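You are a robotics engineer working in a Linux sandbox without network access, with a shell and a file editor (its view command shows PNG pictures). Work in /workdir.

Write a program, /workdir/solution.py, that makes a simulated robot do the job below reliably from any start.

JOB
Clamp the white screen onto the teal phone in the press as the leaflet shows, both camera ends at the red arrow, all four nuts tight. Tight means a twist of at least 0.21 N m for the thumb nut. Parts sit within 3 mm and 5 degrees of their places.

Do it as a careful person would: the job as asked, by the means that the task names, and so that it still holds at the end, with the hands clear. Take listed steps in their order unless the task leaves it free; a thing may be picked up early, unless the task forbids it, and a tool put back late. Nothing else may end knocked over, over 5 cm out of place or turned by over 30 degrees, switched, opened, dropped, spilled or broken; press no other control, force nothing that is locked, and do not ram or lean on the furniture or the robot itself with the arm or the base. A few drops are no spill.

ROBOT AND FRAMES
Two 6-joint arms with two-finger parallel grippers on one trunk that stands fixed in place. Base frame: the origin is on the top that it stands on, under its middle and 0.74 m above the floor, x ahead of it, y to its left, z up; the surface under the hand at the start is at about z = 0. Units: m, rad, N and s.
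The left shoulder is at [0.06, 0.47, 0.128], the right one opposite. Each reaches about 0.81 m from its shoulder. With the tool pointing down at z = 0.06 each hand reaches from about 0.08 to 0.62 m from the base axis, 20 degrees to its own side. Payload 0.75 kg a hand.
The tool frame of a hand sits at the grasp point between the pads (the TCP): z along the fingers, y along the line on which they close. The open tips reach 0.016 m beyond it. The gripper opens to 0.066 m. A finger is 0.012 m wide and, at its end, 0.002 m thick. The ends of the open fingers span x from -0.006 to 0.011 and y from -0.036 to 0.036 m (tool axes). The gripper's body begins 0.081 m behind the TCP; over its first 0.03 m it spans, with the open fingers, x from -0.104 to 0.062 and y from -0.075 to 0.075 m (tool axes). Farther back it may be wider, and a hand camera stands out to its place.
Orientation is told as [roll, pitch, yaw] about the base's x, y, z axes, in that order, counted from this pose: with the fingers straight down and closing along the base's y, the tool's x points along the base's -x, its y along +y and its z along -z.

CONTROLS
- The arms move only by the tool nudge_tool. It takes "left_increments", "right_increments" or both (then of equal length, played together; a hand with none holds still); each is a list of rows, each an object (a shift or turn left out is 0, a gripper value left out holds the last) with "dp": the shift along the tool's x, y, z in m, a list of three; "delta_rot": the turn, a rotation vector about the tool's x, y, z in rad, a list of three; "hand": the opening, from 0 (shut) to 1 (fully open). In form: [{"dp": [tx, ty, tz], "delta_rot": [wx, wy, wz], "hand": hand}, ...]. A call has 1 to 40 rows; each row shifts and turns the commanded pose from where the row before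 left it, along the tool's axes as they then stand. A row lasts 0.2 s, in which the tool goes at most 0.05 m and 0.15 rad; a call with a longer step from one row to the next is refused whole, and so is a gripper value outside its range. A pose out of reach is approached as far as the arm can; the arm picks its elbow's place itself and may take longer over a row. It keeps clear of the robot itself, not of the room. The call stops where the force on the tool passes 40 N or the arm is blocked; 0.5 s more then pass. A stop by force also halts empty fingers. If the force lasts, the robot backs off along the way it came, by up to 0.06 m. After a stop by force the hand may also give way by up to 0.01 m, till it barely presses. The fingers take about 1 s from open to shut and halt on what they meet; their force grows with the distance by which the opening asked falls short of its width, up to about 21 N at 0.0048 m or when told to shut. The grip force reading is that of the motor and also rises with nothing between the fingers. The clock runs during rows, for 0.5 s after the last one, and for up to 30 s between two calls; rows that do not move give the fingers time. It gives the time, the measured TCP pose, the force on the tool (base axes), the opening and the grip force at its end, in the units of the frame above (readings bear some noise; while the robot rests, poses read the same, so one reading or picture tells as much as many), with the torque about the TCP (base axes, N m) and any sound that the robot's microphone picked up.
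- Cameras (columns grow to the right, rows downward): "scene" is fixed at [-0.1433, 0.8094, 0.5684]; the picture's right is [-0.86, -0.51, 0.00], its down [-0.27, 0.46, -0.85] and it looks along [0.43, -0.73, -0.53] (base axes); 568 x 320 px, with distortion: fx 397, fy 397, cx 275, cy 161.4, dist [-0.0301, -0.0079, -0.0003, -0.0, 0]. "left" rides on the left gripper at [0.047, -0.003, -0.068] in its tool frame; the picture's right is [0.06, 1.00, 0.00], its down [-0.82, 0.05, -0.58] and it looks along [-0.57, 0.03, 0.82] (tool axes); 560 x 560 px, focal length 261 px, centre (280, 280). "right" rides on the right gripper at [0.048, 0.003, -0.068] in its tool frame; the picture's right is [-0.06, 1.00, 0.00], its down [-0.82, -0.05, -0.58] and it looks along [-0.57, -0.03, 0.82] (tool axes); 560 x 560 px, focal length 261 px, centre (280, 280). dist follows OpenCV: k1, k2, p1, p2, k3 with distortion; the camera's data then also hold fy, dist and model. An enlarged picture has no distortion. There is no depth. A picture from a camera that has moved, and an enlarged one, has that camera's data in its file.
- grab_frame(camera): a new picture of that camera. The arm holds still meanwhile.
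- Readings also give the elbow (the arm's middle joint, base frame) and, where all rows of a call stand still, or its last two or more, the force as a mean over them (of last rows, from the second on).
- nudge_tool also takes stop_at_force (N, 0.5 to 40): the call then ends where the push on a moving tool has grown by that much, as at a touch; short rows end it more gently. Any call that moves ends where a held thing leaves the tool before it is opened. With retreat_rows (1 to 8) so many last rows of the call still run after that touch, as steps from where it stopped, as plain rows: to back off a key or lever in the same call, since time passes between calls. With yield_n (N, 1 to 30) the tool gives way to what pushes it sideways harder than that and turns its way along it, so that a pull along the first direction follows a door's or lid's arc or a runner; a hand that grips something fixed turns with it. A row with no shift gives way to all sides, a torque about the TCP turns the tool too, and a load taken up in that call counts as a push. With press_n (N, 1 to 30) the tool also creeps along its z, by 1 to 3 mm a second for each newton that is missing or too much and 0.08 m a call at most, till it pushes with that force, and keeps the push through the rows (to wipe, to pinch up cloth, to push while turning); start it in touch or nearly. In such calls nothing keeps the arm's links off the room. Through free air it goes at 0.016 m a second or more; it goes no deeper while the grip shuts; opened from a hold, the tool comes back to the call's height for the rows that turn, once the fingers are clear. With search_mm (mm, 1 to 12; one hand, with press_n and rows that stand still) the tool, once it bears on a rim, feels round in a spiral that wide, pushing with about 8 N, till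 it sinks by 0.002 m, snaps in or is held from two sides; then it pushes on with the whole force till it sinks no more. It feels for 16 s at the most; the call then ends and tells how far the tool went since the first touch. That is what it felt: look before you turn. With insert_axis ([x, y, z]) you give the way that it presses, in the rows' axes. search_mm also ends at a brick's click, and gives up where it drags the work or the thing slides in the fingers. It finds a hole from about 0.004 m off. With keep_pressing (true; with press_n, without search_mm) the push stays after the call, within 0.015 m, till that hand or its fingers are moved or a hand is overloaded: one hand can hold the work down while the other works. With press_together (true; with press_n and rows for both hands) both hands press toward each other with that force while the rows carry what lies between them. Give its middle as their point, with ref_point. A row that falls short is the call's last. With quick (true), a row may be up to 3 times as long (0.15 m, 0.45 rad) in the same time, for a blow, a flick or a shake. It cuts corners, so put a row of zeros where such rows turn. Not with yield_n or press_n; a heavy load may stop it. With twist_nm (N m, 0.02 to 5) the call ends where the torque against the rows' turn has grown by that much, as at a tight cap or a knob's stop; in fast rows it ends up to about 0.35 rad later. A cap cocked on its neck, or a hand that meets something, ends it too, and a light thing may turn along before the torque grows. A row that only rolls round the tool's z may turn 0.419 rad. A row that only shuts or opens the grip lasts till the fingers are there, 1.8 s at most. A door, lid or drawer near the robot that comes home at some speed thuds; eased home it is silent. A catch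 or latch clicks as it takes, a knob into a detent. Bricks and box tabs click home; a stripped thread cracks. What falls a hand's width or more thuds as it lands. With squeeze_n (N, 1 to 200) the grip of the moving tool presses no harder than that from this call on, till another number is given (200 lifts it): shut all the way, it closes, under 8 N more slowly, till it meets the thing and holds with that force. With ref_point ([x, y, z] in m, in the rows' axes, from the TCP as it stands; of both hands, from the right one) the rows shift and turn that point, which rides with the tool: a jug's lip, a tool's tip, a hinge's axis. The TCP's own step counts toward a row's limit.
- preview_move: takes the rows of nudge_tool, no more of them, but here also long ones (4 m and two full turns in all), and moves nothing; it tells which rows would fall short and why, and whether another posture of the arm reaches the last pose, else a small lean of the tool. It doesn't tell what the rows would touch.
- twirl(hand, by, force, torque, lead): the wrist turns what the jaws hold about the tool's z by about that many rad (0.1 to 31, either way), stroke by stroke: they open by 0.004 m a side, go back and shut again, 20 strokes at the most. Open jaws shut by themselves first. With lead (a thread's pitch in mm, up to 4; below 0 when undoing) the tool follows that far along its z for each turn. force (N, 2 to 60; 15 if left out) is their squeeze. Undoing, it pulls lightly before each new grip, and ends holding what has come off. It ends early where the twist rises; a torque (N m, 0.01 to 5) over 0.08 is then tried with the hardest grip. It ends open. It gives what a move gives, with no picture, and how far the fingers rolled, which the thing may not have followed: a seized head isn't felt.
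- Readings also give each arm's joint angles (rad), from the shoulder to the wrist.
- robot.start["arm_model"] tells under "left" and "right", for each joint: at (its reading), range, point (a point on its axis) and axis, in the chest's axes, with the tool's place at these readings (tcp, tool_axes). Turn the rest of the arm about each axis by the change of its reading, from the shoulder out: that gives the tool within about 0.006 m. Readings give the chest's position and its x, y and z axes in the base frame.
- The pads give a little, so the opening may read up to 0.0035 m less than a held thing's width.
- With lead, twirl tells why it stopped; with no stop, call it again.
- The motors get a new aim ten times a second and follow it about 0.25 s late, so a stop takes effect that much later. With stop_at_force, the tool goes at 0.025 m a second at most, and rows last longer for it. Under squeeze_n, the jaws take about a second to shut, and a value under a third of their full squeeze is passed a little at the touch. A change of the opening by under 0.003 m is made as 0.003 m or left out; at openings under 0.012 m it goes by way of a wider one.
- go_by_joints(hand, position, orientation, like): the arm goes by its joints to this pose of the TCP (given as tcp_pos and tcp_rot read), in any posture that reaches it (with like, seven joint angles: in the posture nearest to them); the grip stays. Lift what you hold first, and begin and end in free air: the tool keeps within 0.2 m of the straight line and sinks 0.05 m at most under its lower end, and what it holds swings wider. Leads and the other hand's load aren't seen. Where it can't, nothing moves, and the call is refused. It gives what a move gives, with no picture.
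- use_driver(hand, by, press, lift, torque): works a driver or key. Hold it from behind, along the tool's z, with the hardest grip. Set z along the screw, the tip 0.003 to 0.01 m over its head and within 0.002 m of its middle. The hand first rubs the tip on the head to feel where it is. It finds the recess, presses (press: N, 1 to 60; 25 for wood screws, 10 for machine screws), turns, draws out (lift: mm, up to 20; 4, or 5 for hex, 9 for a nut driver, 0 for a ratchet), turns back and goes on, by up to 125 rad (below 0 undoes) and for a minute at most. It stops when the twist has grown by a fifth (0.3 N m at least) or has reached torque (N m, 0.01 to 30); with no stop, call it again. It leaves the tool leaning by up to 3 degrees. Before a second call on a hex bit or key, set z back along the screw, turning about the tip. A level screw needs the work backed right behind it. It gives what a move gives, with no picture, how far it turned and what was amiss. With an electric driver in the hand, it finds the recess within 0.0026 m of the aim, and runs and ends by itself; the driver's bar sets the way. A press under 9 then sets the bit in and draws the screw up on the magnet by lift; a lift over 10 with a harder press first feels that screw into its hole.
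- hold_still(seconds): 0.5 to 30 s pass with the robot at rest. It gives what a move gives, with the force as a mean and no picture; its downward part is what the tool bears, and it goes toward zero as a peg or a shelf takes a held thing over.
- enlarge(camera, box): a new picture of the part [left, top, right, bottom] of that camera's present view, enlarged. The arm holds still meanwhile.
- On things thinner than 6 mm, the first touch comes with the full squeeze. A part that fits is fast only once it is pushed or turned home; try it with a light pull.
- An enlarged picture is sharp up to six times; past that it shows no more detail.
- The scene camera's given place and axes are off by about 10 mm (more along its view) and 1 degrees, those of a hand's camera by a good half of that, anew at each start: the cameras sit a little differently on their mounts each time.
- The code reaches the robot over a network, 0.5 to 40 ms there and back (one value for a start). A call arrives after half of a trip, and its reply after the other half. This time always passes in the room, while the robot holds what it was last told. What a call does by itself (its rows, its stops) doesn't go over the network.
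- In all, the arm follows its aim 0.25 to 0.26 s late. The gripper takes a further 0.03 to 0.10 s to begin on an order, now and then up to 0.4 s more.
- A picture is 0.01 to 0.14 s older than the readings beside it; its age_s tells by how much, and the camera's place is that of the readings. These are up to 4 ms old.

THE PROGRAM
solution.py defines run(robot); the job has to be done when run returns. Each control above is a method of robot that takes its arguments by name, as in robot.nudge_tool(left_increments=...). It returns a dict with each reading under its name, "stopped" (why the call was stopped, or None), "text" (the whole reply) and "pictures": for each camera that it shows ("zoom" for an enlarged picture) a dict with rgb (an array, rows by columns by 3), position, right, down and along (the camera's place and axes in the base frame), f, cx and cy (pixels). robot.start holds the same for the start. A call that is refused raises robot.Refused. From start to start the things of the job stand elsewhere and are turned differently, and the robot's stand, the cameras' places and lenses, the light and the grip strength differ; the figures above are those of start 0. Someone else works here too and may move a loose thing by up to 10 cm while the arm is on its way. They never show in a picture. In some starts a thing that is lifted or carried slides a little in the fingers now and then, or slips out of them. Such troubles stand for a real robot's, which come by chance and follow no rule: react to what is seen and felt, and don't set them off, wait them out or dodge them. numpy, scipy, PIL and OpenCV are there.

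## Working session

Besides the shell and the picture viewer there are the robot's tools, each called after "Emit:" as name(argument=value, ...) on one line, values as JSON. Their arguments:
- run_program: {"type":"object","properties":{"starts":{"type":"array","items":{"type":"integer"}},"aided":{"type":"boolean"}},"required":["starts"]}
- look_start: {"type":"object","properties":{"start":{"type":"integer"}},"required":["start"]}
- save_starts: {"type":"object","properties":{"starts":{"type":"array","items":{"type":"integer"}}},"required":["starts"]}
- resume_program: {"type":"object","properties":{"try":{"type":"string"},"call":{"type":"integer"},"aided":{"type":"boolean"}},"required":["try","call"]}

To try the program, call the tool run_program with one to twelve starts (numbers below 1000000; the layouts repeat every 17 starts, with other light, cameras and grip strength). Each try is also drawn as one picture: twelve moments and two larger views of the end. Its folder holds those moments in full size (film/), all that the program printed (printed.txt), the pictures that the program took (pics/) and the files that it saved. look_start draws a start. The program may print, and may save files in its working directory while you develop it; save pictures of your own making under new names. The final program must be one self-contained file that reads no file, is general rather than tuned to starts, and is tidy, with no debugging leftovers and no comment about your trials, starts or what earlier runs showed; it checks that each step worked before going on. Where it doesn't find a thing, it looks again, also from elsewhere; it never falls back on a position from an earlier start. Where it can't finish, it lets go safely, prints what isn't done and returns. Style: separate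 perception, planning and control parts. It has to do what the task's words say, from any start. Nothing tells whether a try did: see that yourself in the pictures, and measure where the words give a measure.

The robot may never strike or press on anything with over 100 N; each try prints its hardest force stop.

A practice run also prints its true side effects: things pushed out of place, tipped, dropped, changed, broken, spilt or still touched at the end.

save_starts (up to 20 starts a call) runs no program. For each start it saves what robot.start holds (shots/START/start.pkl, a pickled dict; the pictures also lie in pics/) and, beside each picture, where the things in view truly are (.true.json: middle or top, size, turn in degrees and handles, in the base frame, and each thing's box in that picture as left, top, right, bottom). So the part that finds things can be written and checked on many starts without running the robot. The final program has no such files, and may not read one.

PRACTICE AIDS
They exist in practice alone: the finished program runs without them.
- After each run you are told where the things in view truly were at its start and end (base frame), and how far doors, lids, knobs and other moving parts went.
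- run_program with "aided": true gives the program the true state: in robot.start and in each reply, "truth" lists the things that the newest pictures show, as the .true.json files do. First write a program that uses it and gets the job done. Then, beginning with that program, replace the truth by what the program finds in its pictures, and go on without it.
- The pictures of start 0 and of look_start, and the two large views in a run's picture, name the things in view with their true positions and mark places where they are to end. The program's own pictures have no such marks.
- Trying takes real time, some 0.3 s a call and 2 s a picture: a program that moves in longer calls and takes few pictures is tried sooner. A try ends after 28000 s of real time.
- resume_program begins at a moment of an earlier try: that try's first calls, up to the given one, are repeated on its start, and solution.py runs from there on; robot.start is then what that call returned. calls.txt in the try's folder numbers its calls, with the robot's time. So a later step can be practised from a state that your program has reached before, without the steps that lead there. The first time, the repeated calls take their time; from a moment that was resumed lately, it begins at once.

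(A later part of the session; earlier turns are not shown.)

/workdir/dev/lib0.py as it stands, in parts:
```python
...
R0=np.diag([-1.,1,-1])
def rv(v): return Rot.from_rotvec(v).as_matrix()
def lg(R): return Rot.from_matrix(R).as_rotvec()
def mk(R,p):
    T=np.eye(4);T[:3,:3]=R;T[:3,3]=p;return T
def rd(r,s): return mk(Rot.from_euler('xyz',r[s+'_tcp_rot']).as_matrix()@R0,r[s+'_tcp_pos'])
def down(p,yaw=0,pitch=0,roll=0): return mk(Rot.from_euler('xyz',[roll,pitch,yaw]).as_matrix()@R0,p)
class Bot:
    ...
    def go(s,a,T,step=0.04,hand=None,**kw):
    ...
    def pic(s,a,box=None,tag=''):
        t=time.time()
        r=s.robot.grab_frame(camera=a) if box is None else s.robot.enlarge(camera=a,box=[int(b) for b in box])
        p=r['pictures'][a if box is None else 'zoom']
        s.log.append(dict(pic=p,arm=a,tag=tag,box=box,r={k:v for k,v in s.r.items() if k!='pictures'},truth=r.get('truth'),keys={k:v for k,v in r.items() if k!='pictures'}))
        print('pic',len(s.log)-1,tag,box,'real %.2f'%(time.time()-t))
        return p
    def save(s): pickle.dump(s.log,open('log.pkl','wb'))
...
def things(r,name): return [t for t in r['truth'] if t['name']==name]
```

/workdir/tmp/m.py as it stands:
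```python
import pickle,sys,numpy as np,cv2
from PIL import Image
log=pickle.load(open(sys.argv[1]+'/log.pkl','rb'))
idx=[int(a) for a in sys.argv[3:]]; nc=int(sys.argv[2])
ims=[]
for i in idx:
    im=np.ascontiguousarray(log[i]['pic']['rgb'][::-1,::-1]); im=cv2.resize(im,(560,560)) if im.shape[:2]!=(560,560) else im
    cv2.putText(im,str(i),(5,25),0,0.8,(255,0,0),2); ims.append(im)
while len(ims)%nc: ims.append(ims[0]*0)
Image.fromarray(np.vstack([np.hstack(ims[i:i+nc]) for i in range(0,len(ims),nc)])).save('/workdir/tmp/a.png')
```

View /workdir/tmp/b.png

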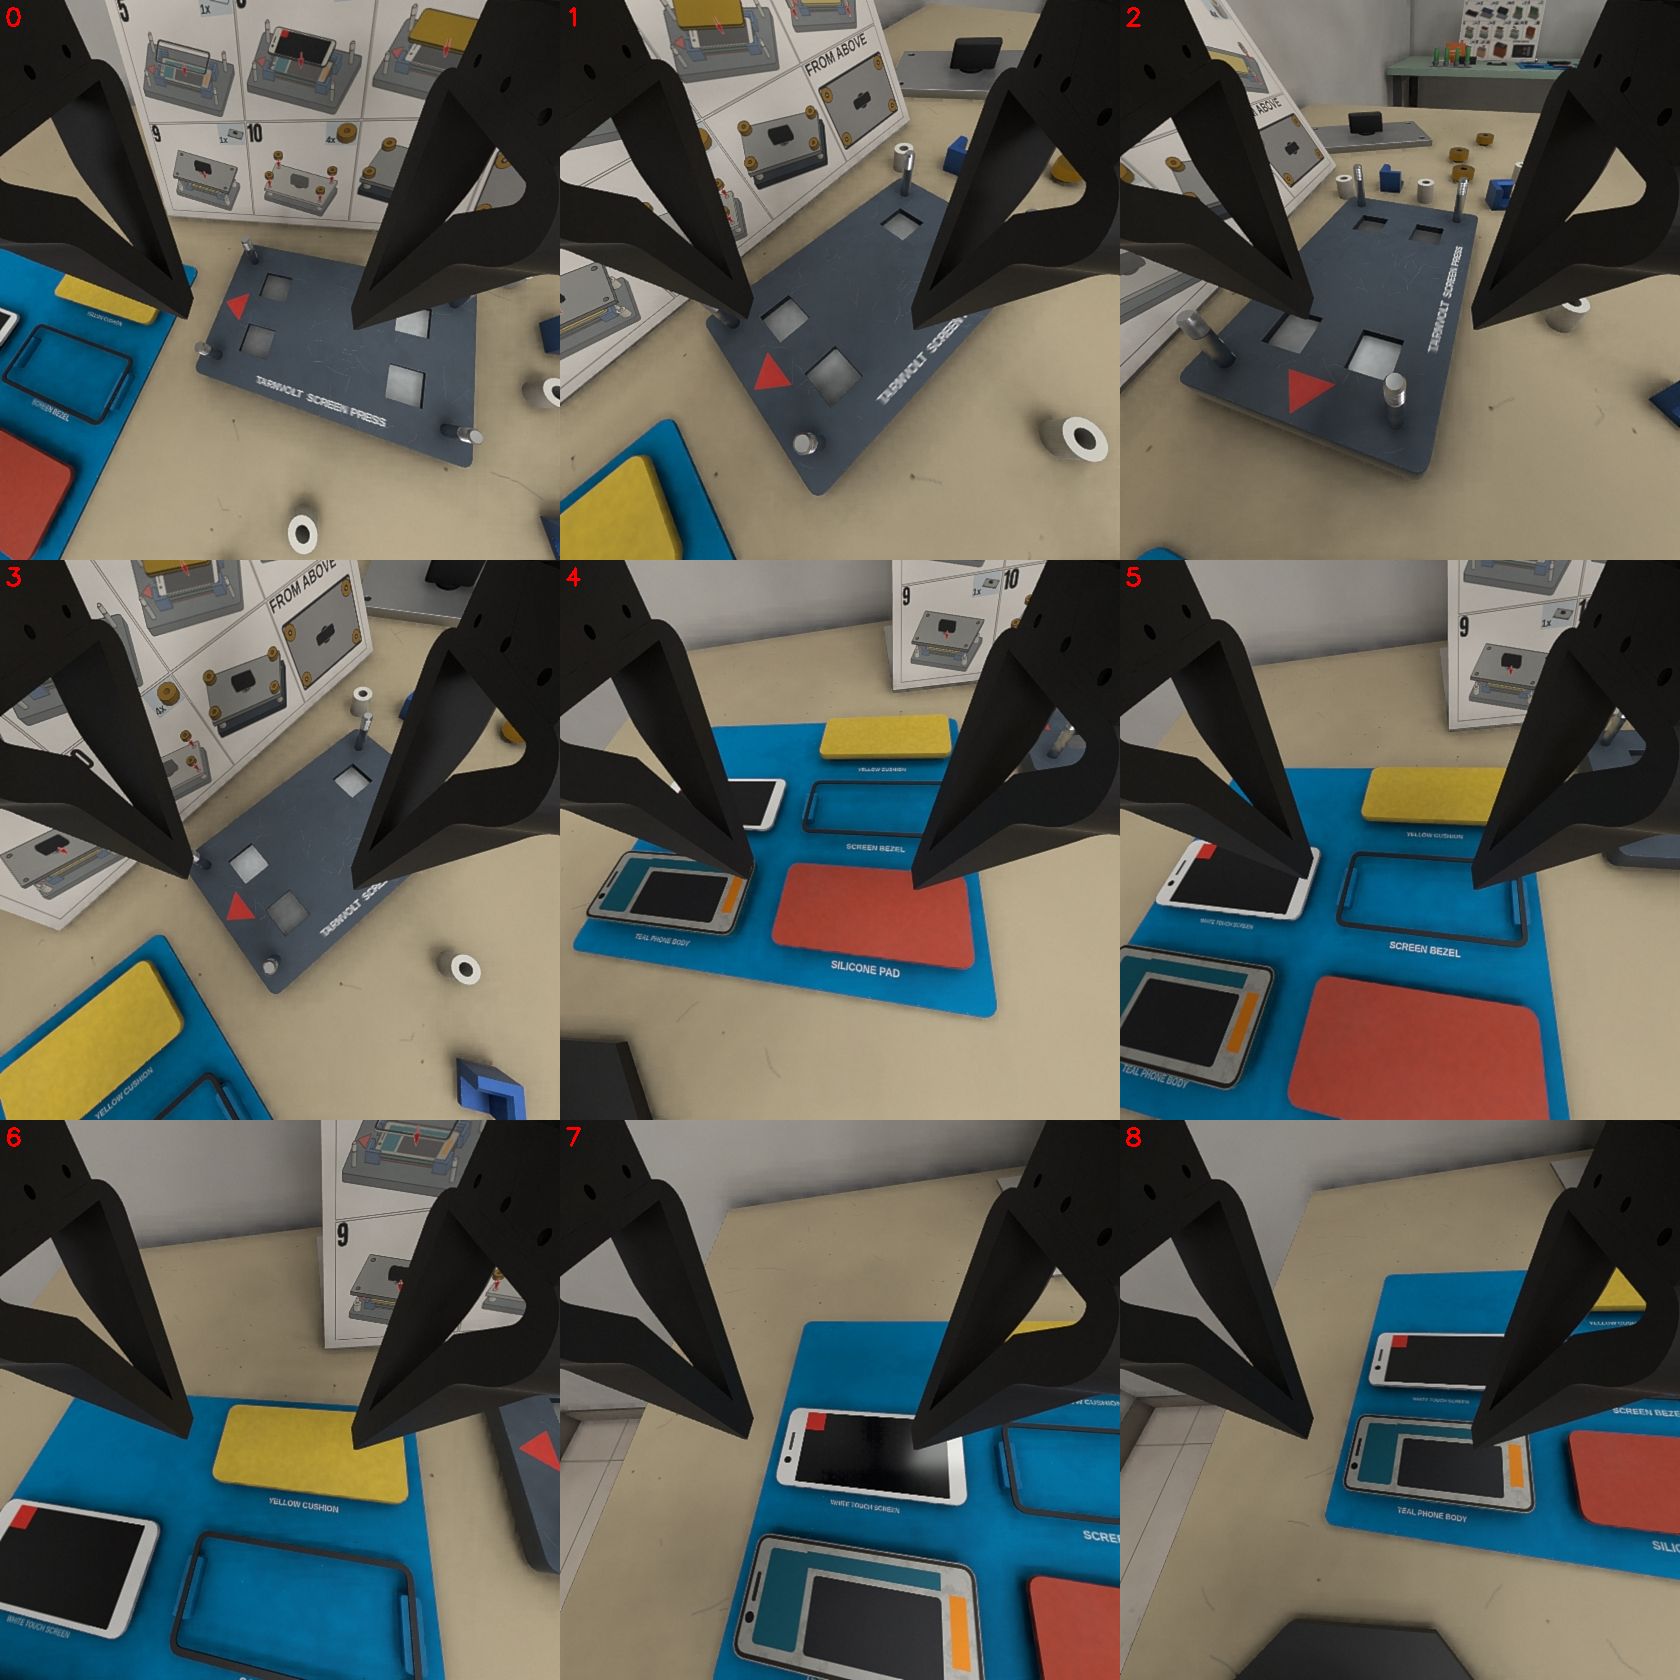

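View /workdir/tmp/a.png

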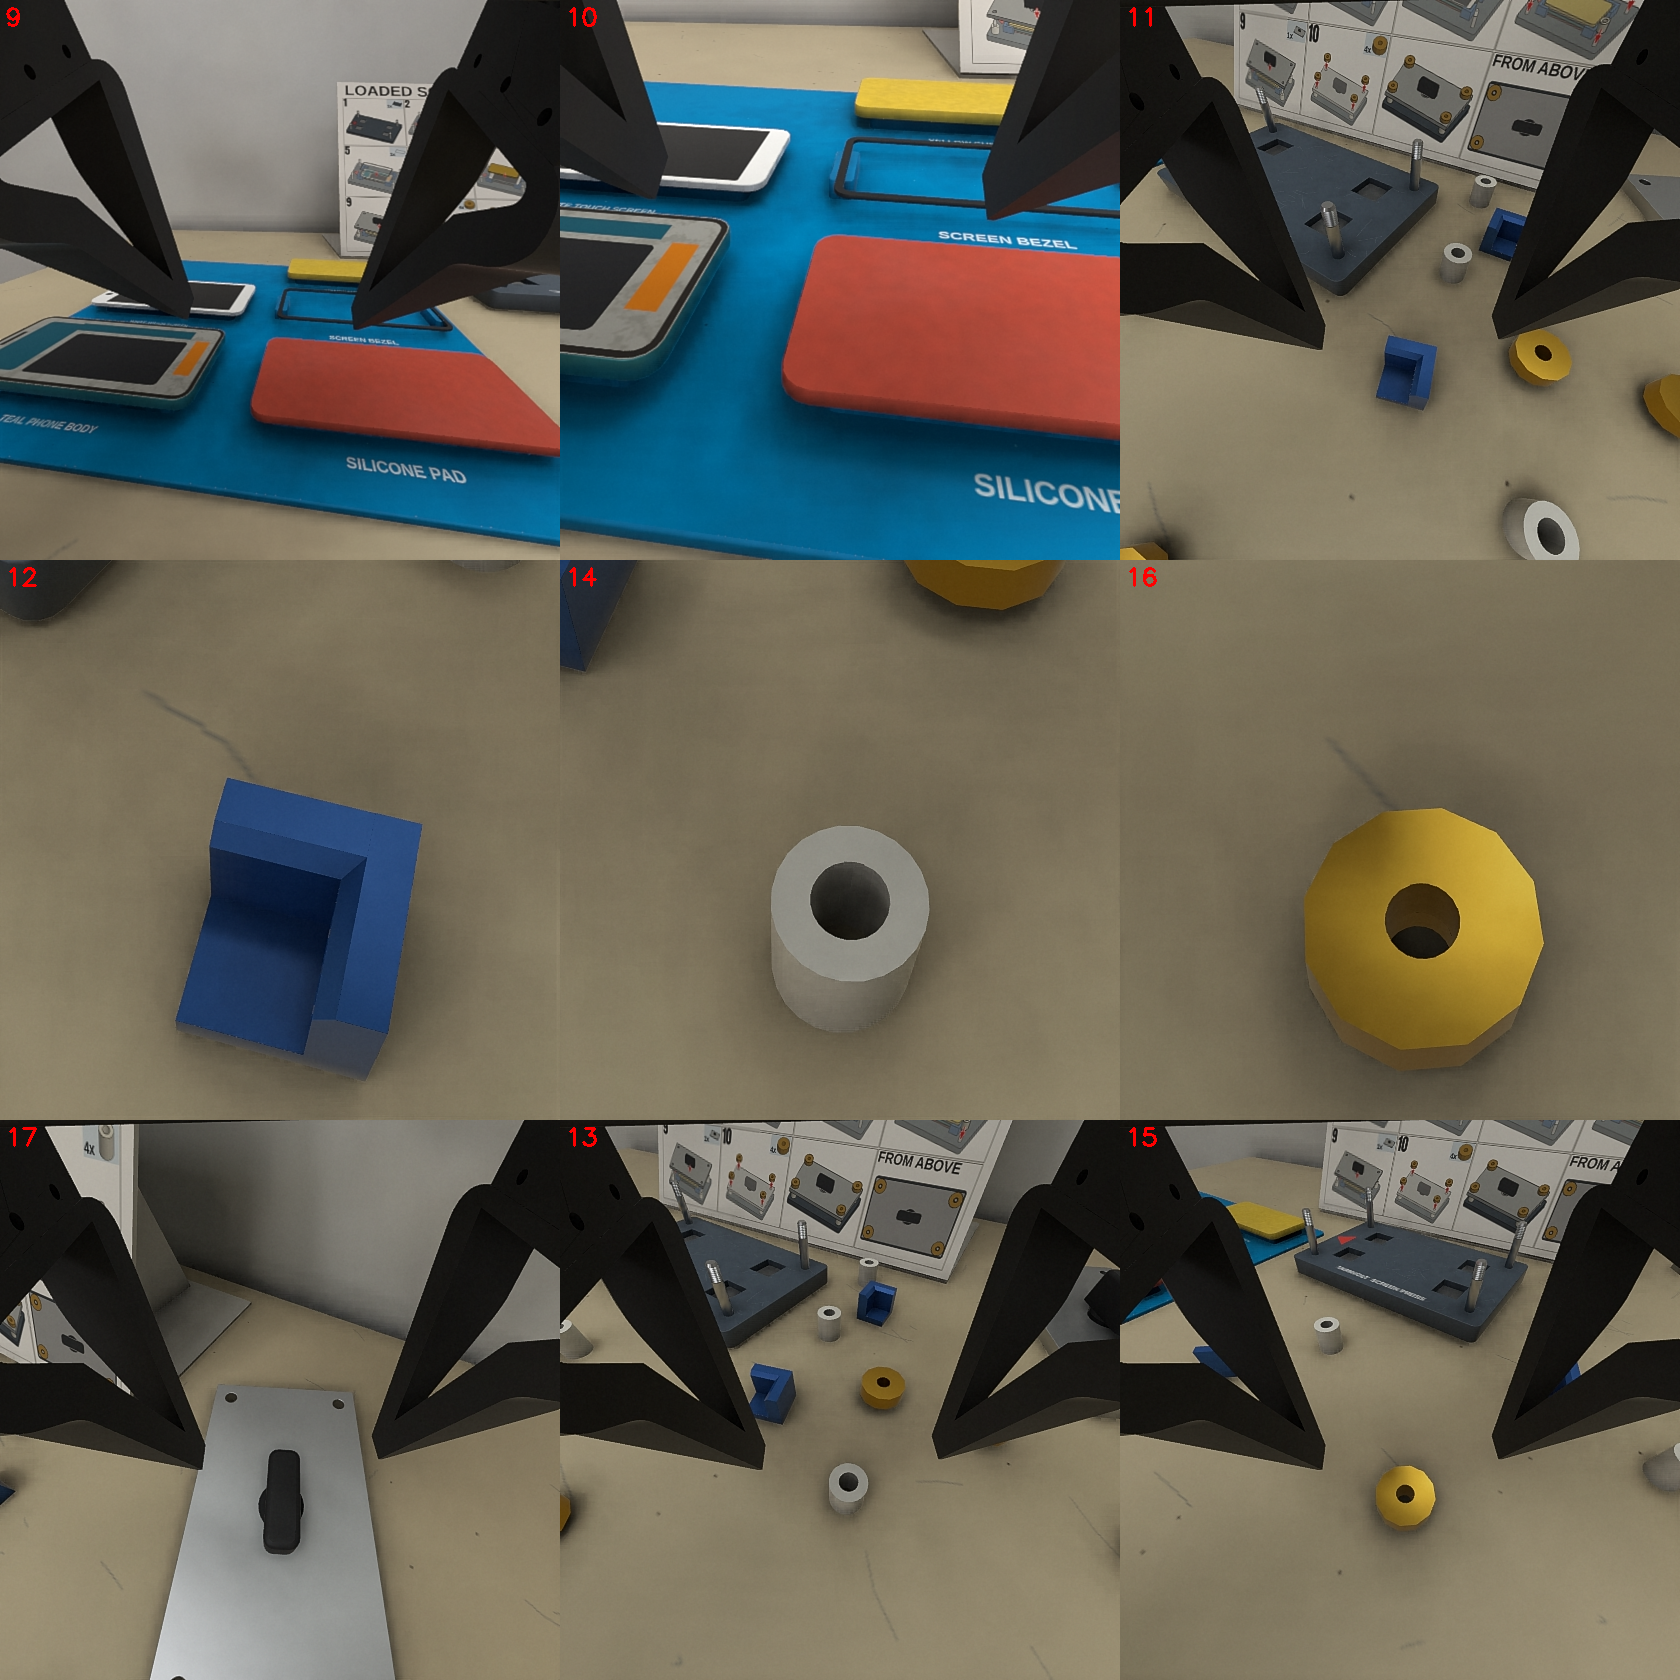

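```bash
cd /workdir; cat > dev/kin0.py <<'E'
def Rz(a): c,s=np.cos(a),np.sin(a); return np.array([[c,-s,0],[s,c,0],[0,0,1.]])
def Ry(a): c,s=np.cos(a),np.sin(a); return np.array([[c,0,s],[0,1.,0],[-s,0,c]])
SH={'left':np.array([0.06,0.47,0.128]),'right':np.array([0.06,-0.47,0.128])}
L1,A1,L2,L3=0.30585,0.19595,0.3,0.1997
LO=np.array([-3.054,-1.815,0.035,-3.054,-1.83,-3.054]);HI=np.array([3.054,1.22,3.1,3.054,2.199,3.054])
def fk(a,q):
    A=Rz(q[0]);B=A@Ry(q[1]+q[2]);R=B@Rz(q[3])@Ry(q[4])@Rz(q[5])
    return mk(R,SH[a]+L1*(A@Ry(q[1]+A1))[:,2]+L2*B[:,2]+L3*R[:,2])
def ik(a,T):
    w=T[:3,3]-L3*T[:3,2]-SH[a];psi=np.arctan2(w[1],w[0]);r=np.hypot(w[0],w[1]);d=np.linalg.norm(w)
    c=(d*d-L1*L1-L2*L2)/(2*L1*L2)
    if abs(c)>1: return None
    e=np.arccos(c);u=np.arctan2(r,w[2])-np.arctan2(L2*np.sin(e),L1+L2*np.cos(e))
    q2=u-A1;q3=e+A1
    W=(Rz(psi)@Ry(q2+q3)).T@T[:3,:3]
    return np.array([psi,q2,q3,np.arctan2(W[1,2],W[0,2]),np.arccos(np.clip(W[2,2],-1,1)),np.arctan2(W[2,1],-W[2,0])])
def qread(r,a):
    q=np.array(r[a+'_joint angles'])[[0,1,3,4,5,6]];s=1 if a=='right' else -1
    return q*[s,1,1,s,1,s]
def ok(a,T,m=0.08):
    q=ik(a,T)
    return q is not None and np.all(q>LO+m) and np.all(q<HI-m) and q[2]>0.4
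E
cat > dev/e2.py <<'E'
import io,contextlib
def run(robot):
    with contextlib.redirect_stdout(open('out.txt','w')):
        run2(robot)
def run2(robot):
    b=Bot(robot); S=robot.start
    base=np.array(things(S,'press base')[0]['centre']);base[2]=0.016
    rng=np.random.default_rng(1)
    b.go('left',down([0.3,0.35,0.2],-0.3));b.go('right',down([0.3,-0.35,0.2],0.3))
    for a,sg in (('left',1),('right',-1)):
        n=0;last=b.cmd[a]
        while n<36:
            yaw=-sg*1.2+rng.uniform(-2.2,2.2);pitch=rng.uniform(-0.35,0.3);h=rng.uniform(0.1,0.22)
            R=Rz(yaw)@Ry(pitch)@rv([rng.normal()*0.1,0,0])@R0
            v=R@np.array([-0.25,0,0.97])
            cam=base+rng.normal(size=3)*[0.02,0.02,0]-v/(-v[2])*(h+0.068)
            T=mk(R,cam-R@[0.047,0,-0.068])
            if not ok(a,T) or T[2,3]<0.1 or T[0,3]>0.36 or np.hypot(*T[:2,3])<0.22: continue
            if np.linalg.norm(lg(R@last[:3,:3].T))>2: continue
            if not all(ok(a,mk(last[:3,:3]@rv(t*lg(last[:3,:3].T@R)),last[:3,3]*(1-t)+t*T[:3,3])) for t in (.25,.5,.75)) or abs(ik(a,T)[5]-ik(a,last)[5])>2.5: continue
            last=T;n+=1
            b.go(a,T);b.r=robot.hold_still(seconds=0.5);b.pic(a,tag='base');b.log[-1]['cmd']=b.cmd[a].copy()
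        b.go(a,down([0.25,sg*0.2,0.2],-sg*1.0)); b.go(a,down([0.3,sg*0.35,0.2],-sg*0.3))
    b.save()
E
cat dev/lib0.py dev/kin0.py dev/e2.py > solution.py; python3 - <<'E'
exec(open('/workdir/dev/lib0.py').read());exec(open('/workdir/dev/kin0.py').read())
for s in range(5):
    d=pickle.load(open(f'/workdir/shots/{s}/start.pkl','rb'))
    for a in('left','right'):
        T=rd(d,a);q=qread(d,a);print(s,a,(fk(a,q)[:3,3]-T[:3,3])*1e3,(ik(a,T)-q)*1e3, (np.linalg.inv(T)@mk(np.c_[d['pictures'][a]['right'],d['pictures'][a]['down'],d['pictures'][a]['along']],d['pictures'][a]['position']))[:3].ravel())
E
```

```text
0 left [ 0.35    0.1684 -0.516 ] [-0.901  -0.9827 -0.2855  0.0785  0.2623 -0.8651] [ 0.0585 -0.8158 -0.5754  0.0477  0.9983  0.0478  0.0336 -0.0021  0.0002 -0.5764  0.8171 -0.0678]
0 right [-0.1606  0.2933 -0.4165] [-0.571  -1.2816  0.4537 -0.3211 -0.4874  0.8565] [-0.0609 -0.8159 -0.5751  0.0478  0.9981 -0.0496 -0.0352  0.0032  0.0004 -0.5762  0.8173 -0.0674]
1 left [-0.244  -0.0855  0.129 ] [ 0.0902  2.3634 -4.1074  1.1156  2.3149 -0.2197] [ 0.0598 -0.8162 -0.5748  0.0475  0.9982  0.0495  0.0337 -0.0019  0.0009 -0.5757  0.8176 -0.0679]
1 right [-0.0995  0.0936 -0.5021] [ 0.347  -1.3829 -0.1489 -1.2744 -1.0561  0.1041] [-0.0617 -0.8162 -0.5746  0.047   0.9981 -0.0501 -0.036   0.0027  0.0007 -0.5756  0.8177 -0.0682]
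2 left [-0.0091  0.1002 -0.1829] [-0.6563  0.0509 -0.6912  1.2077  0.2156 -0.5237] [ 0.0603 -0.8178 -0.5723  0.046   0.9983  0.0496  0.0342 -0.0029  0.0004 -0.5734  0.8193 -0.0679]
2 right [-0.1436 -0.3677  0.1172] [ 0.3638  1.5903 -1.846   0.1251  0.7125  2.3879] [-0.0581 -0.8168 -0.5741  0.0467  0.9983 -0.0481 -0.0323  0.0028 -0.0011 -0.5749  0.8182 -0.0679]
3 left [-0.0083  0.1009  0.3144] [-0.1931 -0.2121  1.4408  0.2142 -1.4313 -2.1016] [ 0.0586 -0.8168 -0.5739  0.0463  0.9983  0.047   0.0349 -0.0028 -0.0015 -0.575   0.8182 -0.068 ]
3 right [-0.1915 -0.2144 -0.0609] [ 0.437  -1.438   1.3553 -0.2285 -3.4979  1.3737] [-0.0603 -0.8173 -0.5729  0.0467  0.9982 -0.0491 -0.0349  0.0027  0.0004 -0.5739  0.8189 -0.0685]
4 left [ 0.0765 -0.0651 -0.0737] [ 0.3394 -0.0332 -0.1901 -1.0289  0.5924 -0.8451] [ 0.0592 -0.8159 -0.5752  0.0486  0.9982  0.0488  0.0335 -0.0037  0.0007 -0.5761  0.8174 -0.0669]
4 right [-0.3614 -0.1631 -0.0384] [-0.3876 -0.1954  0.1147  0.3435 -2.1448 -0.3943] [-0.0605 -0.8167 -0.5739  0.0472  0.9981 -0.0488 -0.0358  0.0031  0.0012 -0.5749  0.8182 -0.0679]
```

Emit:
run_program(starts=[9,7], aided=true)

```text
start 9: the program ran to its end; ended at 234 s after 222 calls; force stops 0; side effects: none; picture: runs/005_start9/film.png
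truly, at the start (base frame, m): press base middle [0.236, -0.051, 0.028], turned -83.0 degrees; silicone pad middle [0.254, 0.173, 0.013], turned -67.0 degrees; teal phone body middle [0.196, 0.312, 0.014], turned -67.0 degrees; screen bezel middle [0.335, 0.208, 0.012], turned -67.0 degrees; white touch screen middle [0.277, 0.346, 0.012], turned -67.0 degrees; yellow cushion middle [0.416, 0.242, 0.014], turned -67.0 degrees; corner block middle [0.188, -0.478, 0.012], turned -65.0 degrees; spacer sleeve middle [0.084, -0.143, 0.011], turned -140.0 degrees; corner block middle [0.307, -0.241, 0.012], turned -64.0 degrees; spacer sleeve middle [0.169, -0.258, 0.011], turned -45.0 degrees; corner block middle [0.351, -0.048, 0.012], turned -64.0 degrees; spacer sleeve middle [0.488, -0.138, 0.011], turned -130.0 degrees; corner block middle [0.293, -0.289, 0.012], turned -143.0 degrees; spacer sleeve middle [0.272, -0.455, 0.011], turned 175.0 degrees; pressure plate middle [0.47, -0.29, 0.02], turned -90.0 degrees; thumb nut middle [0.388, -0.135, 0.008], turned -144.0 degrees
truly, at the end (base frame, m): press base middle [0.236, -0.051, 0.028], turned -83.0 degrees; silicone pad middle [0.254, 0.173, 0.013], turned -67.0 degrees; teal phone body middle [0.196, 0.312, 0.014], turned -67.0 degrees; screen bezel middle [0.335, 0.208, 0.012], turned -67.0 degrees; yellow cushion middle [0.416, 0.242, 0.014], turned -67.0 degrees; corner block middle [0.188, -0.478, 0.012], turned -65.0 degrees; spacer sleeve middle [0.084, -0.143, 0.011], turned -140.0 degrees; corner block middle [0.307, -0.241, 0.012], turned -64.0 degrees; spacer sleeve middle [0.169, -0.258, 0.011], turned -45.0 degrees; corner block middle [0.351, -0.048, 0.012], turned -64.0 degrees; spacer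 sleeve middle [0.488, -0.138, 0.011], turned -130.0 degrees; corner block middle [0.293, -0.289, 0.012], turned -143.0 degrees; spacer sleeve middle [0.272, -0.455, 0.011], turned 175.0 degrees; pressure plate middle [0.47, -0.29, 0.02], turned -90.0 degrees; thumb nut middle [0.388, -0.135, 0.008], turned -144.0 degrees; thumb nut middle [0.365, -0.225, 0.008], turned 84.0 degrees

start 7: the program ran to its end; ended at 233 s after 222 calls; force stops 0; side effects: none; picture: runs/005_start7/film.png
truly, at the start (base frame, m): press base middle [0.3, -0.032, 0.028], turned -5.0 degrees; silicone pad middle [0.241, 0.189, 0.013], turned -86.0 degrees; teal phone body middle [0.23, 0.338, 0.014], turned -86.0 degrees; screen bezel middle [0.329, 0.195, 0.012], turned -86.0 degrees; white touch screen middle [0.318, 0.344, 0.012], turned -86.0 degrees; yellow cushion middle [0.416, 0.201, 0.014], turned -86.0 degrees; corner block middle [0.44, 0.042, 0.012], turned -60.0 degrees; spacer sleeve middle [0.056, 0.092, 0.011], turned -122.0 degrees; corner block middle [0.366, -0.197, 0.012], turned 115.0 degrees; spacer sleeve middle [0.223, -0.323, 0.011], turned -139.0 degrees; corner block middle [0.112, -0.138, 0.012], turned -152.0 degrees; spacer sleeve middle [-0.008, -0.321, 0.011], turned 79.0 degrees; corner block middle [0.121, 0.059, 0.012], turned 37.0 degrees; pressure plate middle [0.527, -0.294, 0.02], turned -173.0 degrees; thumb nut middle [0.328, -0.14, 0.008], turned 28.0 degrees; thumb nut middle [0.288, -0.203, 0.008], turned -58.0 degrees
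truly, at the end (base frame, m): press base middle [0.3, -0.032, 0.028], turned -5.0 degrees; silicone pad middle [0.241, 0.189, 0.013], turned -86.0 degrees; teal phone body middle [0.23, 0.338, 0.014], turned -86.0 degrees; screen bezel middle [0.329, 0.195, 0.012], turned -86.0 degrees; white touch screen middle [0.318, 0.344, 0.012], turned -86.0 degrees; yellow cushion middle [0.416, 0.201, 0.014], turned -86.0 degrees; corner block middle [0.44, 0.042, 0.012], turned -60.0 degrees; spacer sleeve middle [0.056, 0.092, 0.011], turned -122.0 degrees; corner block middle [0.366, -0.197, 0.012], turned 115.0 degrees; spacer sleeve middle [0.223, -0.323, 0.011], turned -139.0 degrees; corner block middle [0.112, -0.138, 0.012], turned -152.0 degrees; corner block middle [0.121, 0.059, 0.012], turned 37.0 degrees; spacer sleeve middle [0.14, -0.198, 0.011], turned -3.0 degrees; pressure plate middle [0.527, -0.294, 0.02], turned -173.0 degrees; thumb nut middle [0.328, -0.14, 0.008], turned 28.0 degrees; thumb nut middle [0.288, -0.203, 0.008], turned -58.0 degrees
```

```bash
cd /workdir; cat > tmp/a1.py <<'E'
exec(open('/workdir/dev/lib0.py').read());exec(open('/workdir/dev/kin0.py').read())
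import sys
for run in ['runs/005_start9']:
    log=pickle.load(open(run+'/log.pkl','rb'))
    print(log[0]['keys'].keys()); print(log[0]['r']['text'])
    prev=None
    for i,l in enumerate(log[:14]+log[36:50]):
        a=l['arm'];T=rd(l['r'],a);q=ik(a,T);qc=ik(a,l['cmd']);p=l['pic']
        M=np.linalg.inv(T)@mk(np.c_[p['right'],p['down'],p['along']],p['position'])
        print(a[0],'dq',np.sign(qc-prev).astype(int) if prev is not None else '','err',((q-qc)*1e3).round(0),'q-qr',((q-qread(l['r'],a))*1e3).round(1),'cam',(M[:3,3]*1e3).round(1),lg(M[:3,:3]).round(3))
        prev=qc
E
python3 tmp/a1.py; python3 tmp/m.py runs/005_start9 4 0 1 2 3 4 5 6 7 36 37 38 39
```

```text
dict_keys(['stopped', 'text', 'taken', 'truth'])
time: 7.6
left_tcp_pos: [0.2306, -0.0502, 0.1381]
left_tcp_rot: [-0.019, -0.054, -2.061]
left_wrist_force: [-6.7, 22.6, -6.8]
left_mean force: [-7.86, 22.98, -6.52]
left_ft_torque: [-0.26, -0.21, 0.06]
left_finger_gap: 0.0661
left_gripper_force: 0.1
left_joint angles: [1.236, 0.728, 0.0, 0.759, 0.052, 1.632, -0.824]
left_elbow: [0.1401, 0.24, 0.3121]
right_tcp_pos: [0.3016, -0.3479, 0.1971]
right_tcp_rot: [0.002, 0.012, 0.298]
right_wrist_force: [8.4, 4.2, 3.8]
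right_mean force: [8.32, 5.38, 3.18]
right_ft_torque: [-0.18, 0.22, -0.04]
right_finger_gap: 0.0661
right_gripper_force: 0.1
right_joint angles: [0.466, -0.276, 0.0, 1.967, 0.003, 1.464, 0.166]
right_elbow: [0.0379, -0.4809, 0.4328]
chest position: [-0.0001, 0.0, 0.128]
chest axes: [[1.0, 0.0, 0.0], [0.0, 1.0, 0.0], [0.0, 0.0, 1.0]]
l dq  err [ 4. -4. -4.  8.  1. -1.] q-qr [ 1.3 -1.   1.7 -0.7 -0.8 -1. ] cam [ 47.7  -2.2 -67.7] [-0.49  -0.463  1.458]
l dq [ 1  1 -1 -1  1 -1] err [ -2.   5. -26.   4.  18.   1.] q-qr [ 0.8 -1.1  2.3  0.4 -0.9  0.6] cam [ 45.9  -2.6 -67.9] [-0.488 -0.461  1.458]
l dq [-1 -1  1  1 -1 -1] err [ 4. 22.  8. -1. -1.  5.] q-qr [-0.2  0.   0.5  2.5  0.9 -2.1] cam [ 46.1  -3.4 -68.2] [-0.488 -0.459  1.46 ]
l dq [-1 -1  1  1 -1  1] err [ 1. 28. -3. -0.  4. -3.] q-qr [-0.9 -1.2  2.7  2.1 -1.4 -2.2] cam [ 45.7  -2.7 -67.9] [-0.488 -0.461  1.459]
l dq [-1  1 -1  1  1 -1] err [  1.   4. -24.  10.  15.   4.] q-qr [-0.8  3.3 -5.3  0.8  4.  -1.4] cam [ 46.3  -3.6 -67.6] [-0.489 -0.46   1.46 ]
l dq [ 1 -1  1 -1 -1  1] err [ -4.  34. -12.   8.  10.  -6.] q-qr [ 1.3 -0.6 -0.2 -0.7 -0.5  0.4] cam [ 46.   -3.3 -67.8] [-0.489 -0.462  1.458]
l dq [-1  1 -1  1 -1  1] err [-1. -5. -3.  9.  7. -4.] q-qr [ 0.2  0.4 -1.4  2.4  1.2 -0.8] cam [ 46.1  -2.1 -68. ] [-0.487 -0.462  1.458]
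l dq [ 1 -1  1 -1 -1  1] err [-2. 24.  9.  4. -7. -3.] q-qr [-0.  -0.6  1.3 -1.4 -1.1 -1. ] cam [ 47.7  -2.  -68.3] [-0.491 -0.462  1.459]
l dq [-1  1 -1  1  1 -1] err [ -1. -12.   9.   4.  -5.   4.] q-qr [-0.1 -0.6  2.  -0.5 -0.4 -1.5] cam [ 46.6  -1.9 -67.8] [-0.49  -0.464  1.459]
l dq [-1  1 -1  1  1  1] err [  1.   5. -22.   4.  12.   3.] q-qr [-0.  -1.8  2.  -1.2 -1.7 -0.5] cam [ 48.   -3.  -67.7] [-0.491 -0.462  1.459]
l dq [ 1 -1  1 -1 -1 -1] err [ -2.  34. -13.   7.   8.   8.] q-qr [ 0.1 -1.   4.2  2.1 -2.4 -0.6] cam [ 46.5  -2.  -67.9] [-0.488 -0.463  1.457]
l dq [ 1 -1  1 -1 -1  1] err [ -0.  29. -13.   4.  13.   3.] q-qr [ 0.6  0.9 -1.  -1.9 -0.1  1.2] cam [ 47.3  -2.2 -67.8] [-0.492 -0.461  1.458]
l dq [-1  1 -1  1  1 -1] err [  1. -10.   5.   1.  -1.   1.] q-qr [-0.1 -0.1  0.5 -0.6 -1.  -0.7] cam [ 47.3  -1.8 -67.9] [-0.49  -0.463  1.458]
l dq [ 1 -1  1 -1 -1 -1] err [ -4.  30. -10.   7.   8.   1.] q-qr [-0.  -0.4  0.3  1.5 -1.5 -1.8] cam [ 46.7  -1.8 -68.1] [-0.489 -0.463  1.46 ]
r dq [ 1 -1  1  1 -1 -1] err [  2. -18.  15. -12.   1.   8.] q-qr [ 1.1  1.2 -1.1 -1.6  0.5  1. ] cam [ 47.1   2.9 -67.8] [-0.472 -0.496  1.574]
r dq [ 1  1 -1 -1  1  1] err [  1.  -9.  12.  -9. -10.   5.] q-qr [ 0.7  0.1 -0.6  0.5  0.2  2. ] cam [ 47.2   2.6 -67.8] [-0.467 -0.497  1.573]
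r dq [-1  1 -1  1  1  1] err [  4.  -8.   5. -11.  -4.   0.] q-qr [ 1.5 -0.2  0.9 -0.6 -1.3  0.7] cam [ 46.4   2.7 -68.3] [-0.466 -0.497  1.574]
r dq [-1  1 -1 -1  1 -1] err [-0. -2. -1. -7.  1.  3.] q-qr [ 0.4 -0.1 -1.8  0.1 -1.8  0.3] cam [ 47.2   2.8 -68.1] [-0.469 -0.495  1.575]
r dq [-1 -1  1  1 -1 -1] err [  6.  32. -14. -12.   9.   9.] q-qr [-0.3 -0.   1.4  1.8  0.6  0.5] cam [ 47.    2.8 -68. ] [-0.471 -0.496  1.574]
r dq [ 1  1  1 -1 -1  1] err [  1.  -6.   5. -12.  -1.  -1.] q-qr [ 1.3 -0.8 -0.6  0.2 -0.5  1.1] cam [ 47.2   2.8 -67.8] [-0.467 -0.496  1.574]
r dq [-1  1 -1  1  1  1] err [  5.  -7.   7. -13.  -2.  -1.] q-qr [ 0.8 -2.3  0.8 -0.3 -1.9 -0.8] cam [ 46.9   2.8 -68.2] [-0.466 -0.499  1.574]
r dq [-1 -1  1 -1 -1 -1] err [ 4. 34. -9. -7.  6.  4.] q-qr [-0.6 -2.   1.5  2.  -1.   0.9] cam [ 46.9   2.6 -68.2] [-0.468 -0.496  1.575]
r dq [ 1 -1  1 -1 -1  1] err [-2. 24. -3. -7.  1. -2.] q-qr [ 0.2 -0.3 -0.  -0.3 -0.8 -0.1] cam [ 47.2   2.6 -67.9] [-0.468 -0.496  1.574]
r dq [ 1  1 -1 -1  1  1] err [  6.  -7.   9. -13.  -4.  -2.] q-qr [ 0.7 -0.1 -1.2 -1.4  1.   1.7] cam [ 47.2   3.  -67.9] [-0.467 -0.499  1.572]
r dq [-1 -1  1 -1 -1 -1] err [  4.  36. -12.  -6.   7.   7.] q-qr [ 0.7 -1.1  1.3 -1.2 -0.5  1.8] cam [ 46.8   3.  -67.9] [-0.467 -0.498  1.573]
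r dq [-1 -1 -1  1  1 -1] err [ 4. 34.  3. -9.  2.  8.] q-qr [ 0.1  0.5 -0.7 -0.2 -0.3 -0.1] cam [ 46.8   3.  -68. ] [-0.47  -0.496  1.575]
r dq [ 1  1 -1 -1 -1 -1] err [-0. -2. -0. -7.  4.  8.] q-qr [ 0.2 -0.3  1.4 -1.  -0.5  1.5] cam [ 47.1   2.6 -67.7] [-0.47  -0.496  1.573]
r dq [-1 -1  1  1 -1 -1] err [  4.  32.  -8. -14.  -7.   4.] q-qr [-0.8 -0.3 -1.1  1.3  0.3  1.1] cam [ 47.1   2.9 -67.7] [-0.471 -0.496  1.574]
```

View /workdir/tmp/a.png

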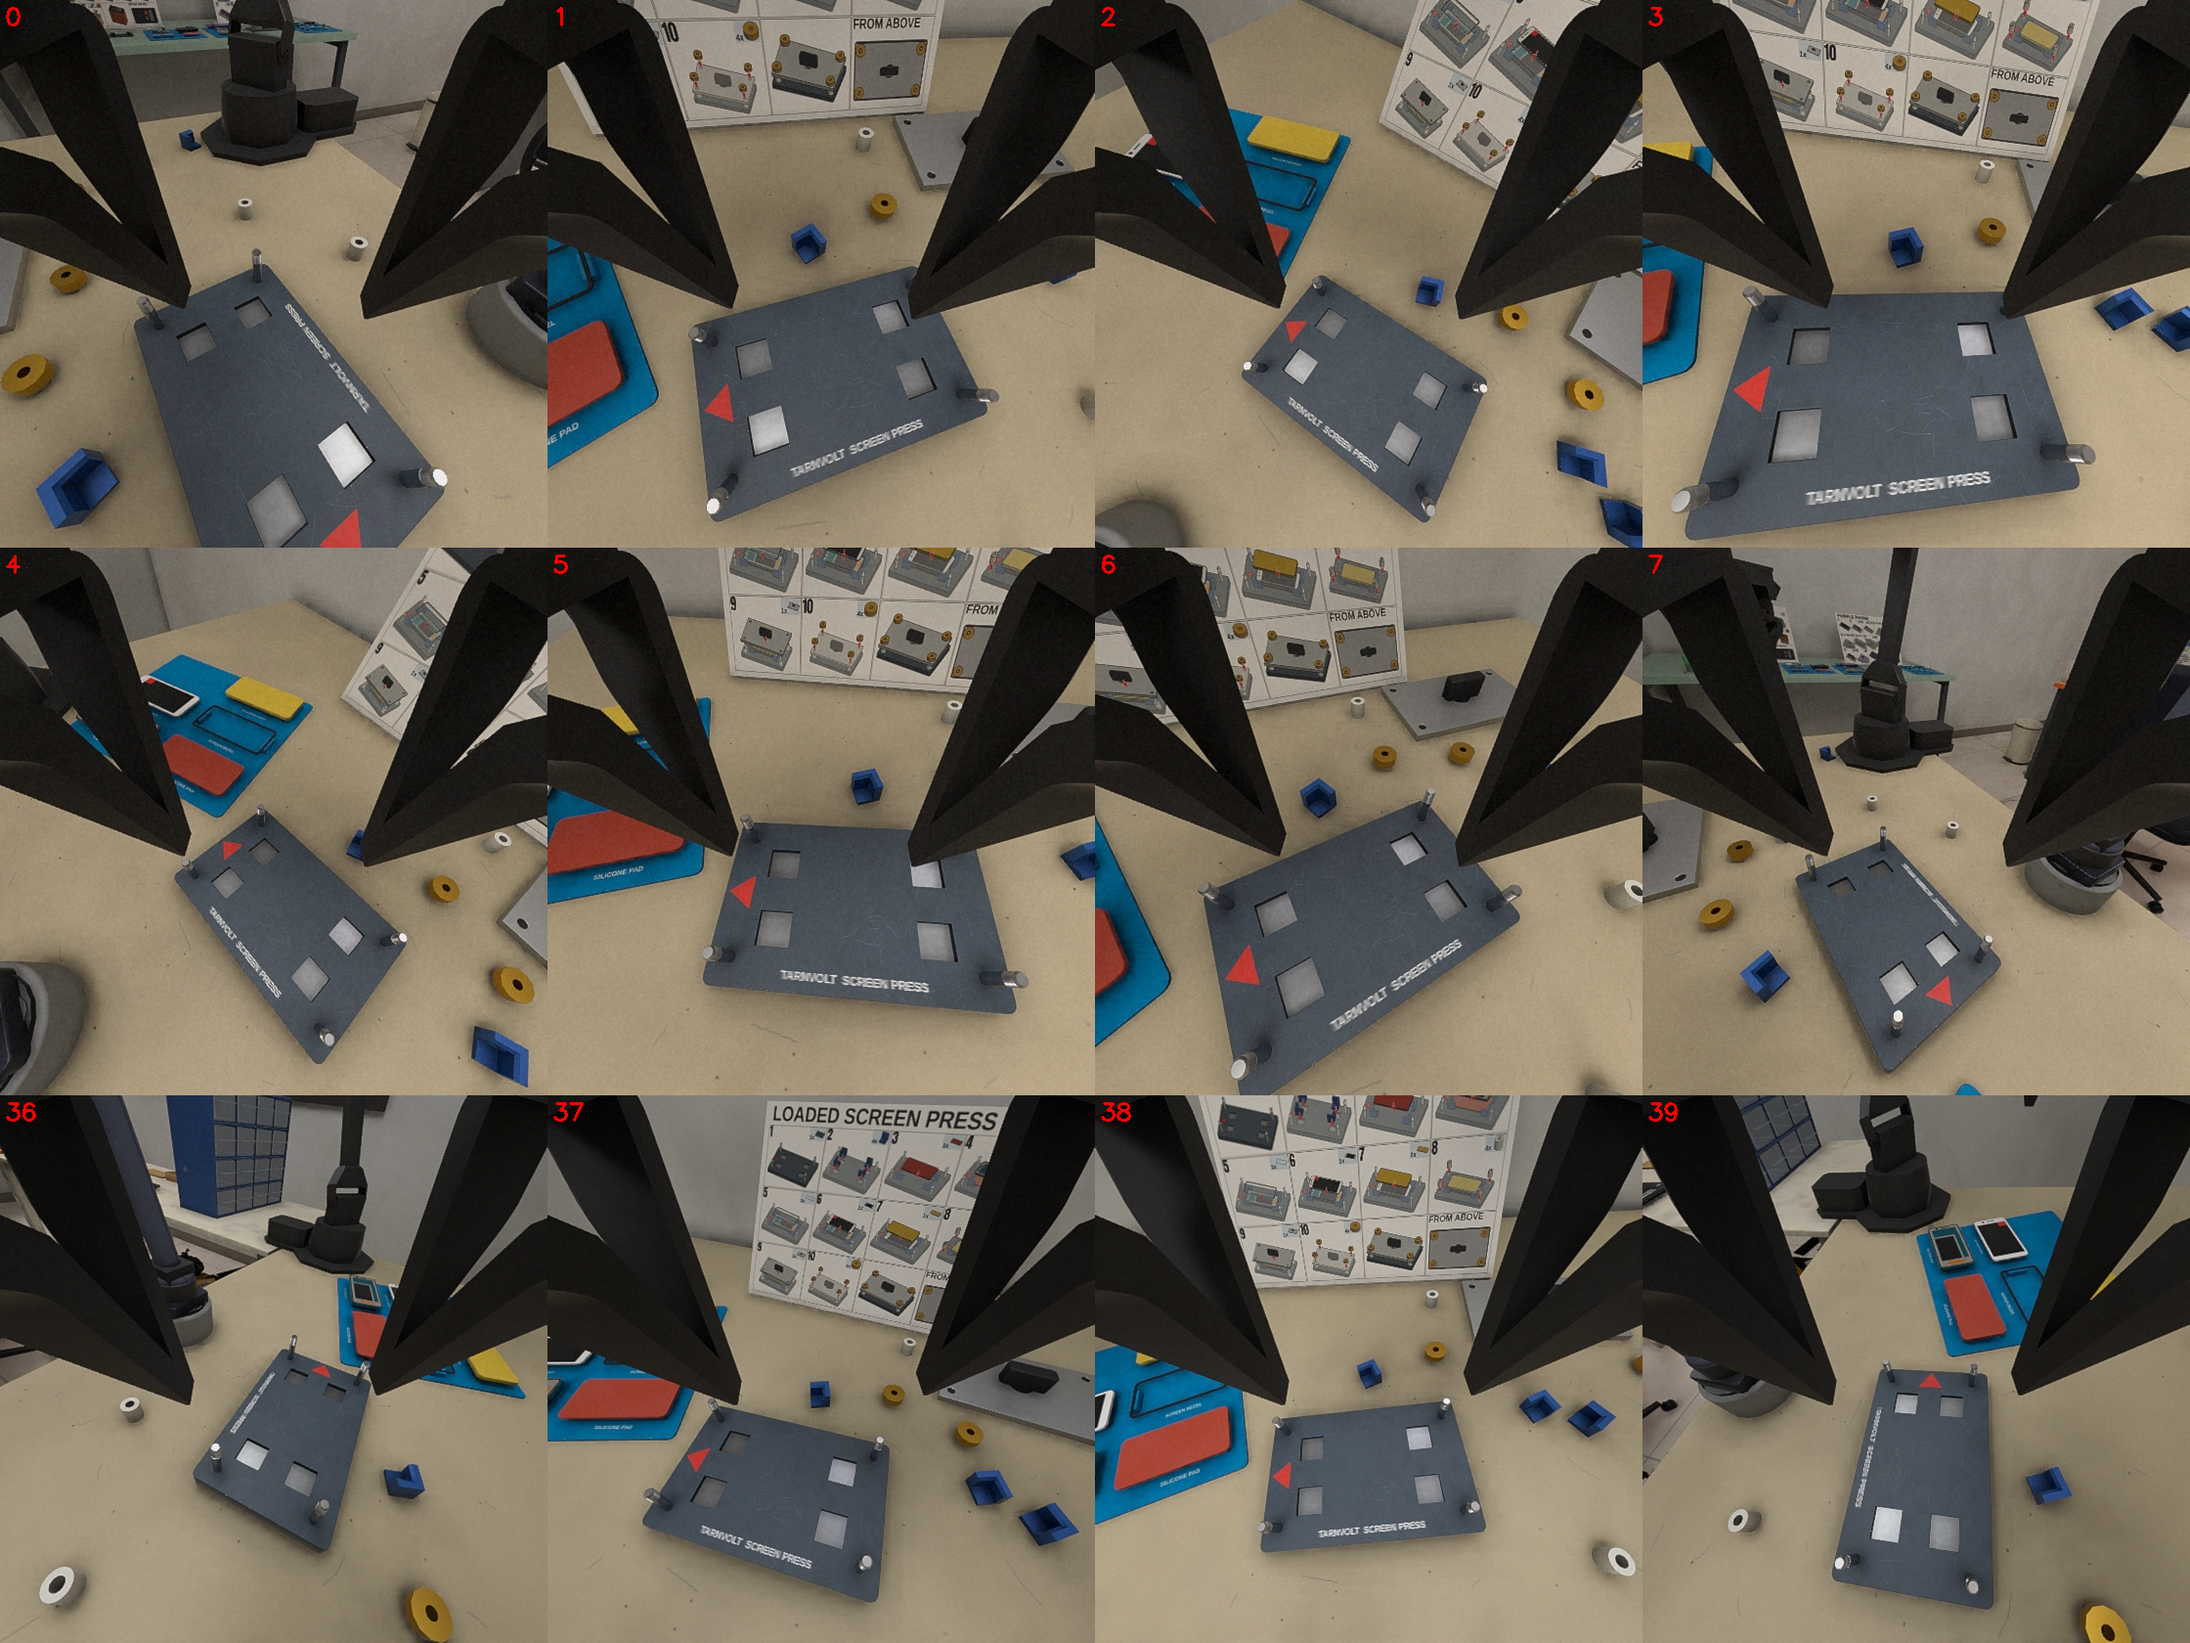

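```bash
cd /workdir; cat > tmp/a2.py <<'E'
exec(open('/workdir/dev/lib0.py').read())
log=pickle.load(open('runs/005_start9/log.pkl','rb'))
im=np.ascontiguousarray(log[1]['pic']['rgb'][::-1,::-1])
hsv=im.astype(int);m=((hsv[...,2]-hsv[...,0])>2).astype(np.uint8)
m=cv2.morphologyEx(m,cv2.MORPH_OPEN,np.ones((3,3)))
n,lab=cv2.connectedComponents(m);m=(lab==lab[400,290]).astype(np.uint8)
c=max(cv2.findContours(m,cv2.RETR_EXTERNAL,cv2.CHAIN_APPROX_NONE)[0],key=len)[:,0].astype(float)
g=np.array([[145,335],[378,268],[455,415],[165,538]],float)
L=[]
for i in range(4):
    a,b=g[i],g[(i+1)%4];t=(b-a)/np.linalg.norm(b-a);nn=np.array([-t[1],t[0]]);u=(c-a)@t/np.linalg.norm(b-a)
    s=c[(abs((c-a)@nn)<6)&(u>.2)&(u<.8)];v=cv2.fitLine(s.astype(np.float32),cv2.DIST_HUBER,0,.01,.01).ravel();L.append(np.cross([v[2],v[3],1],[v[2]+v[0],v[3]+v[1],1]))
P=np.array([np.cross(L[i-1],L[i]) for i in range(4)]);P=P[:,:2]/P[:,2:];print(P)
S=5;W=np.array([[-102,-64],[102,-64],[102,64],[-102,64]])*S+[600,400]
H=cv2.getPerspectiveTransform(P.astype(np.float32),W.astype(np.float32))
o=cv2.warpPerspective(im,H,(1200,800),flags=cv2.INTER_CUBIC)
o=np.clip(o*1.5,0,255).astype(np.uint8)
for x in range(-100,101,10): cv2.line(o,(600+x*S,395),(600+x*S,405),(0,255,0))
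for y in range(-60,61,10): cv2.line(o,(595,400+y*S),(605,400+y*S),(0,255,0))
Image.fromarray(o).save('tmp/a.png')
E
python3 tmp/a2.py
```

```text
[[146.8696 333.913 ]
 [375.7085 271.9753]
 [450.8493 420.5547]
 [168.4875 534.1942]]
```

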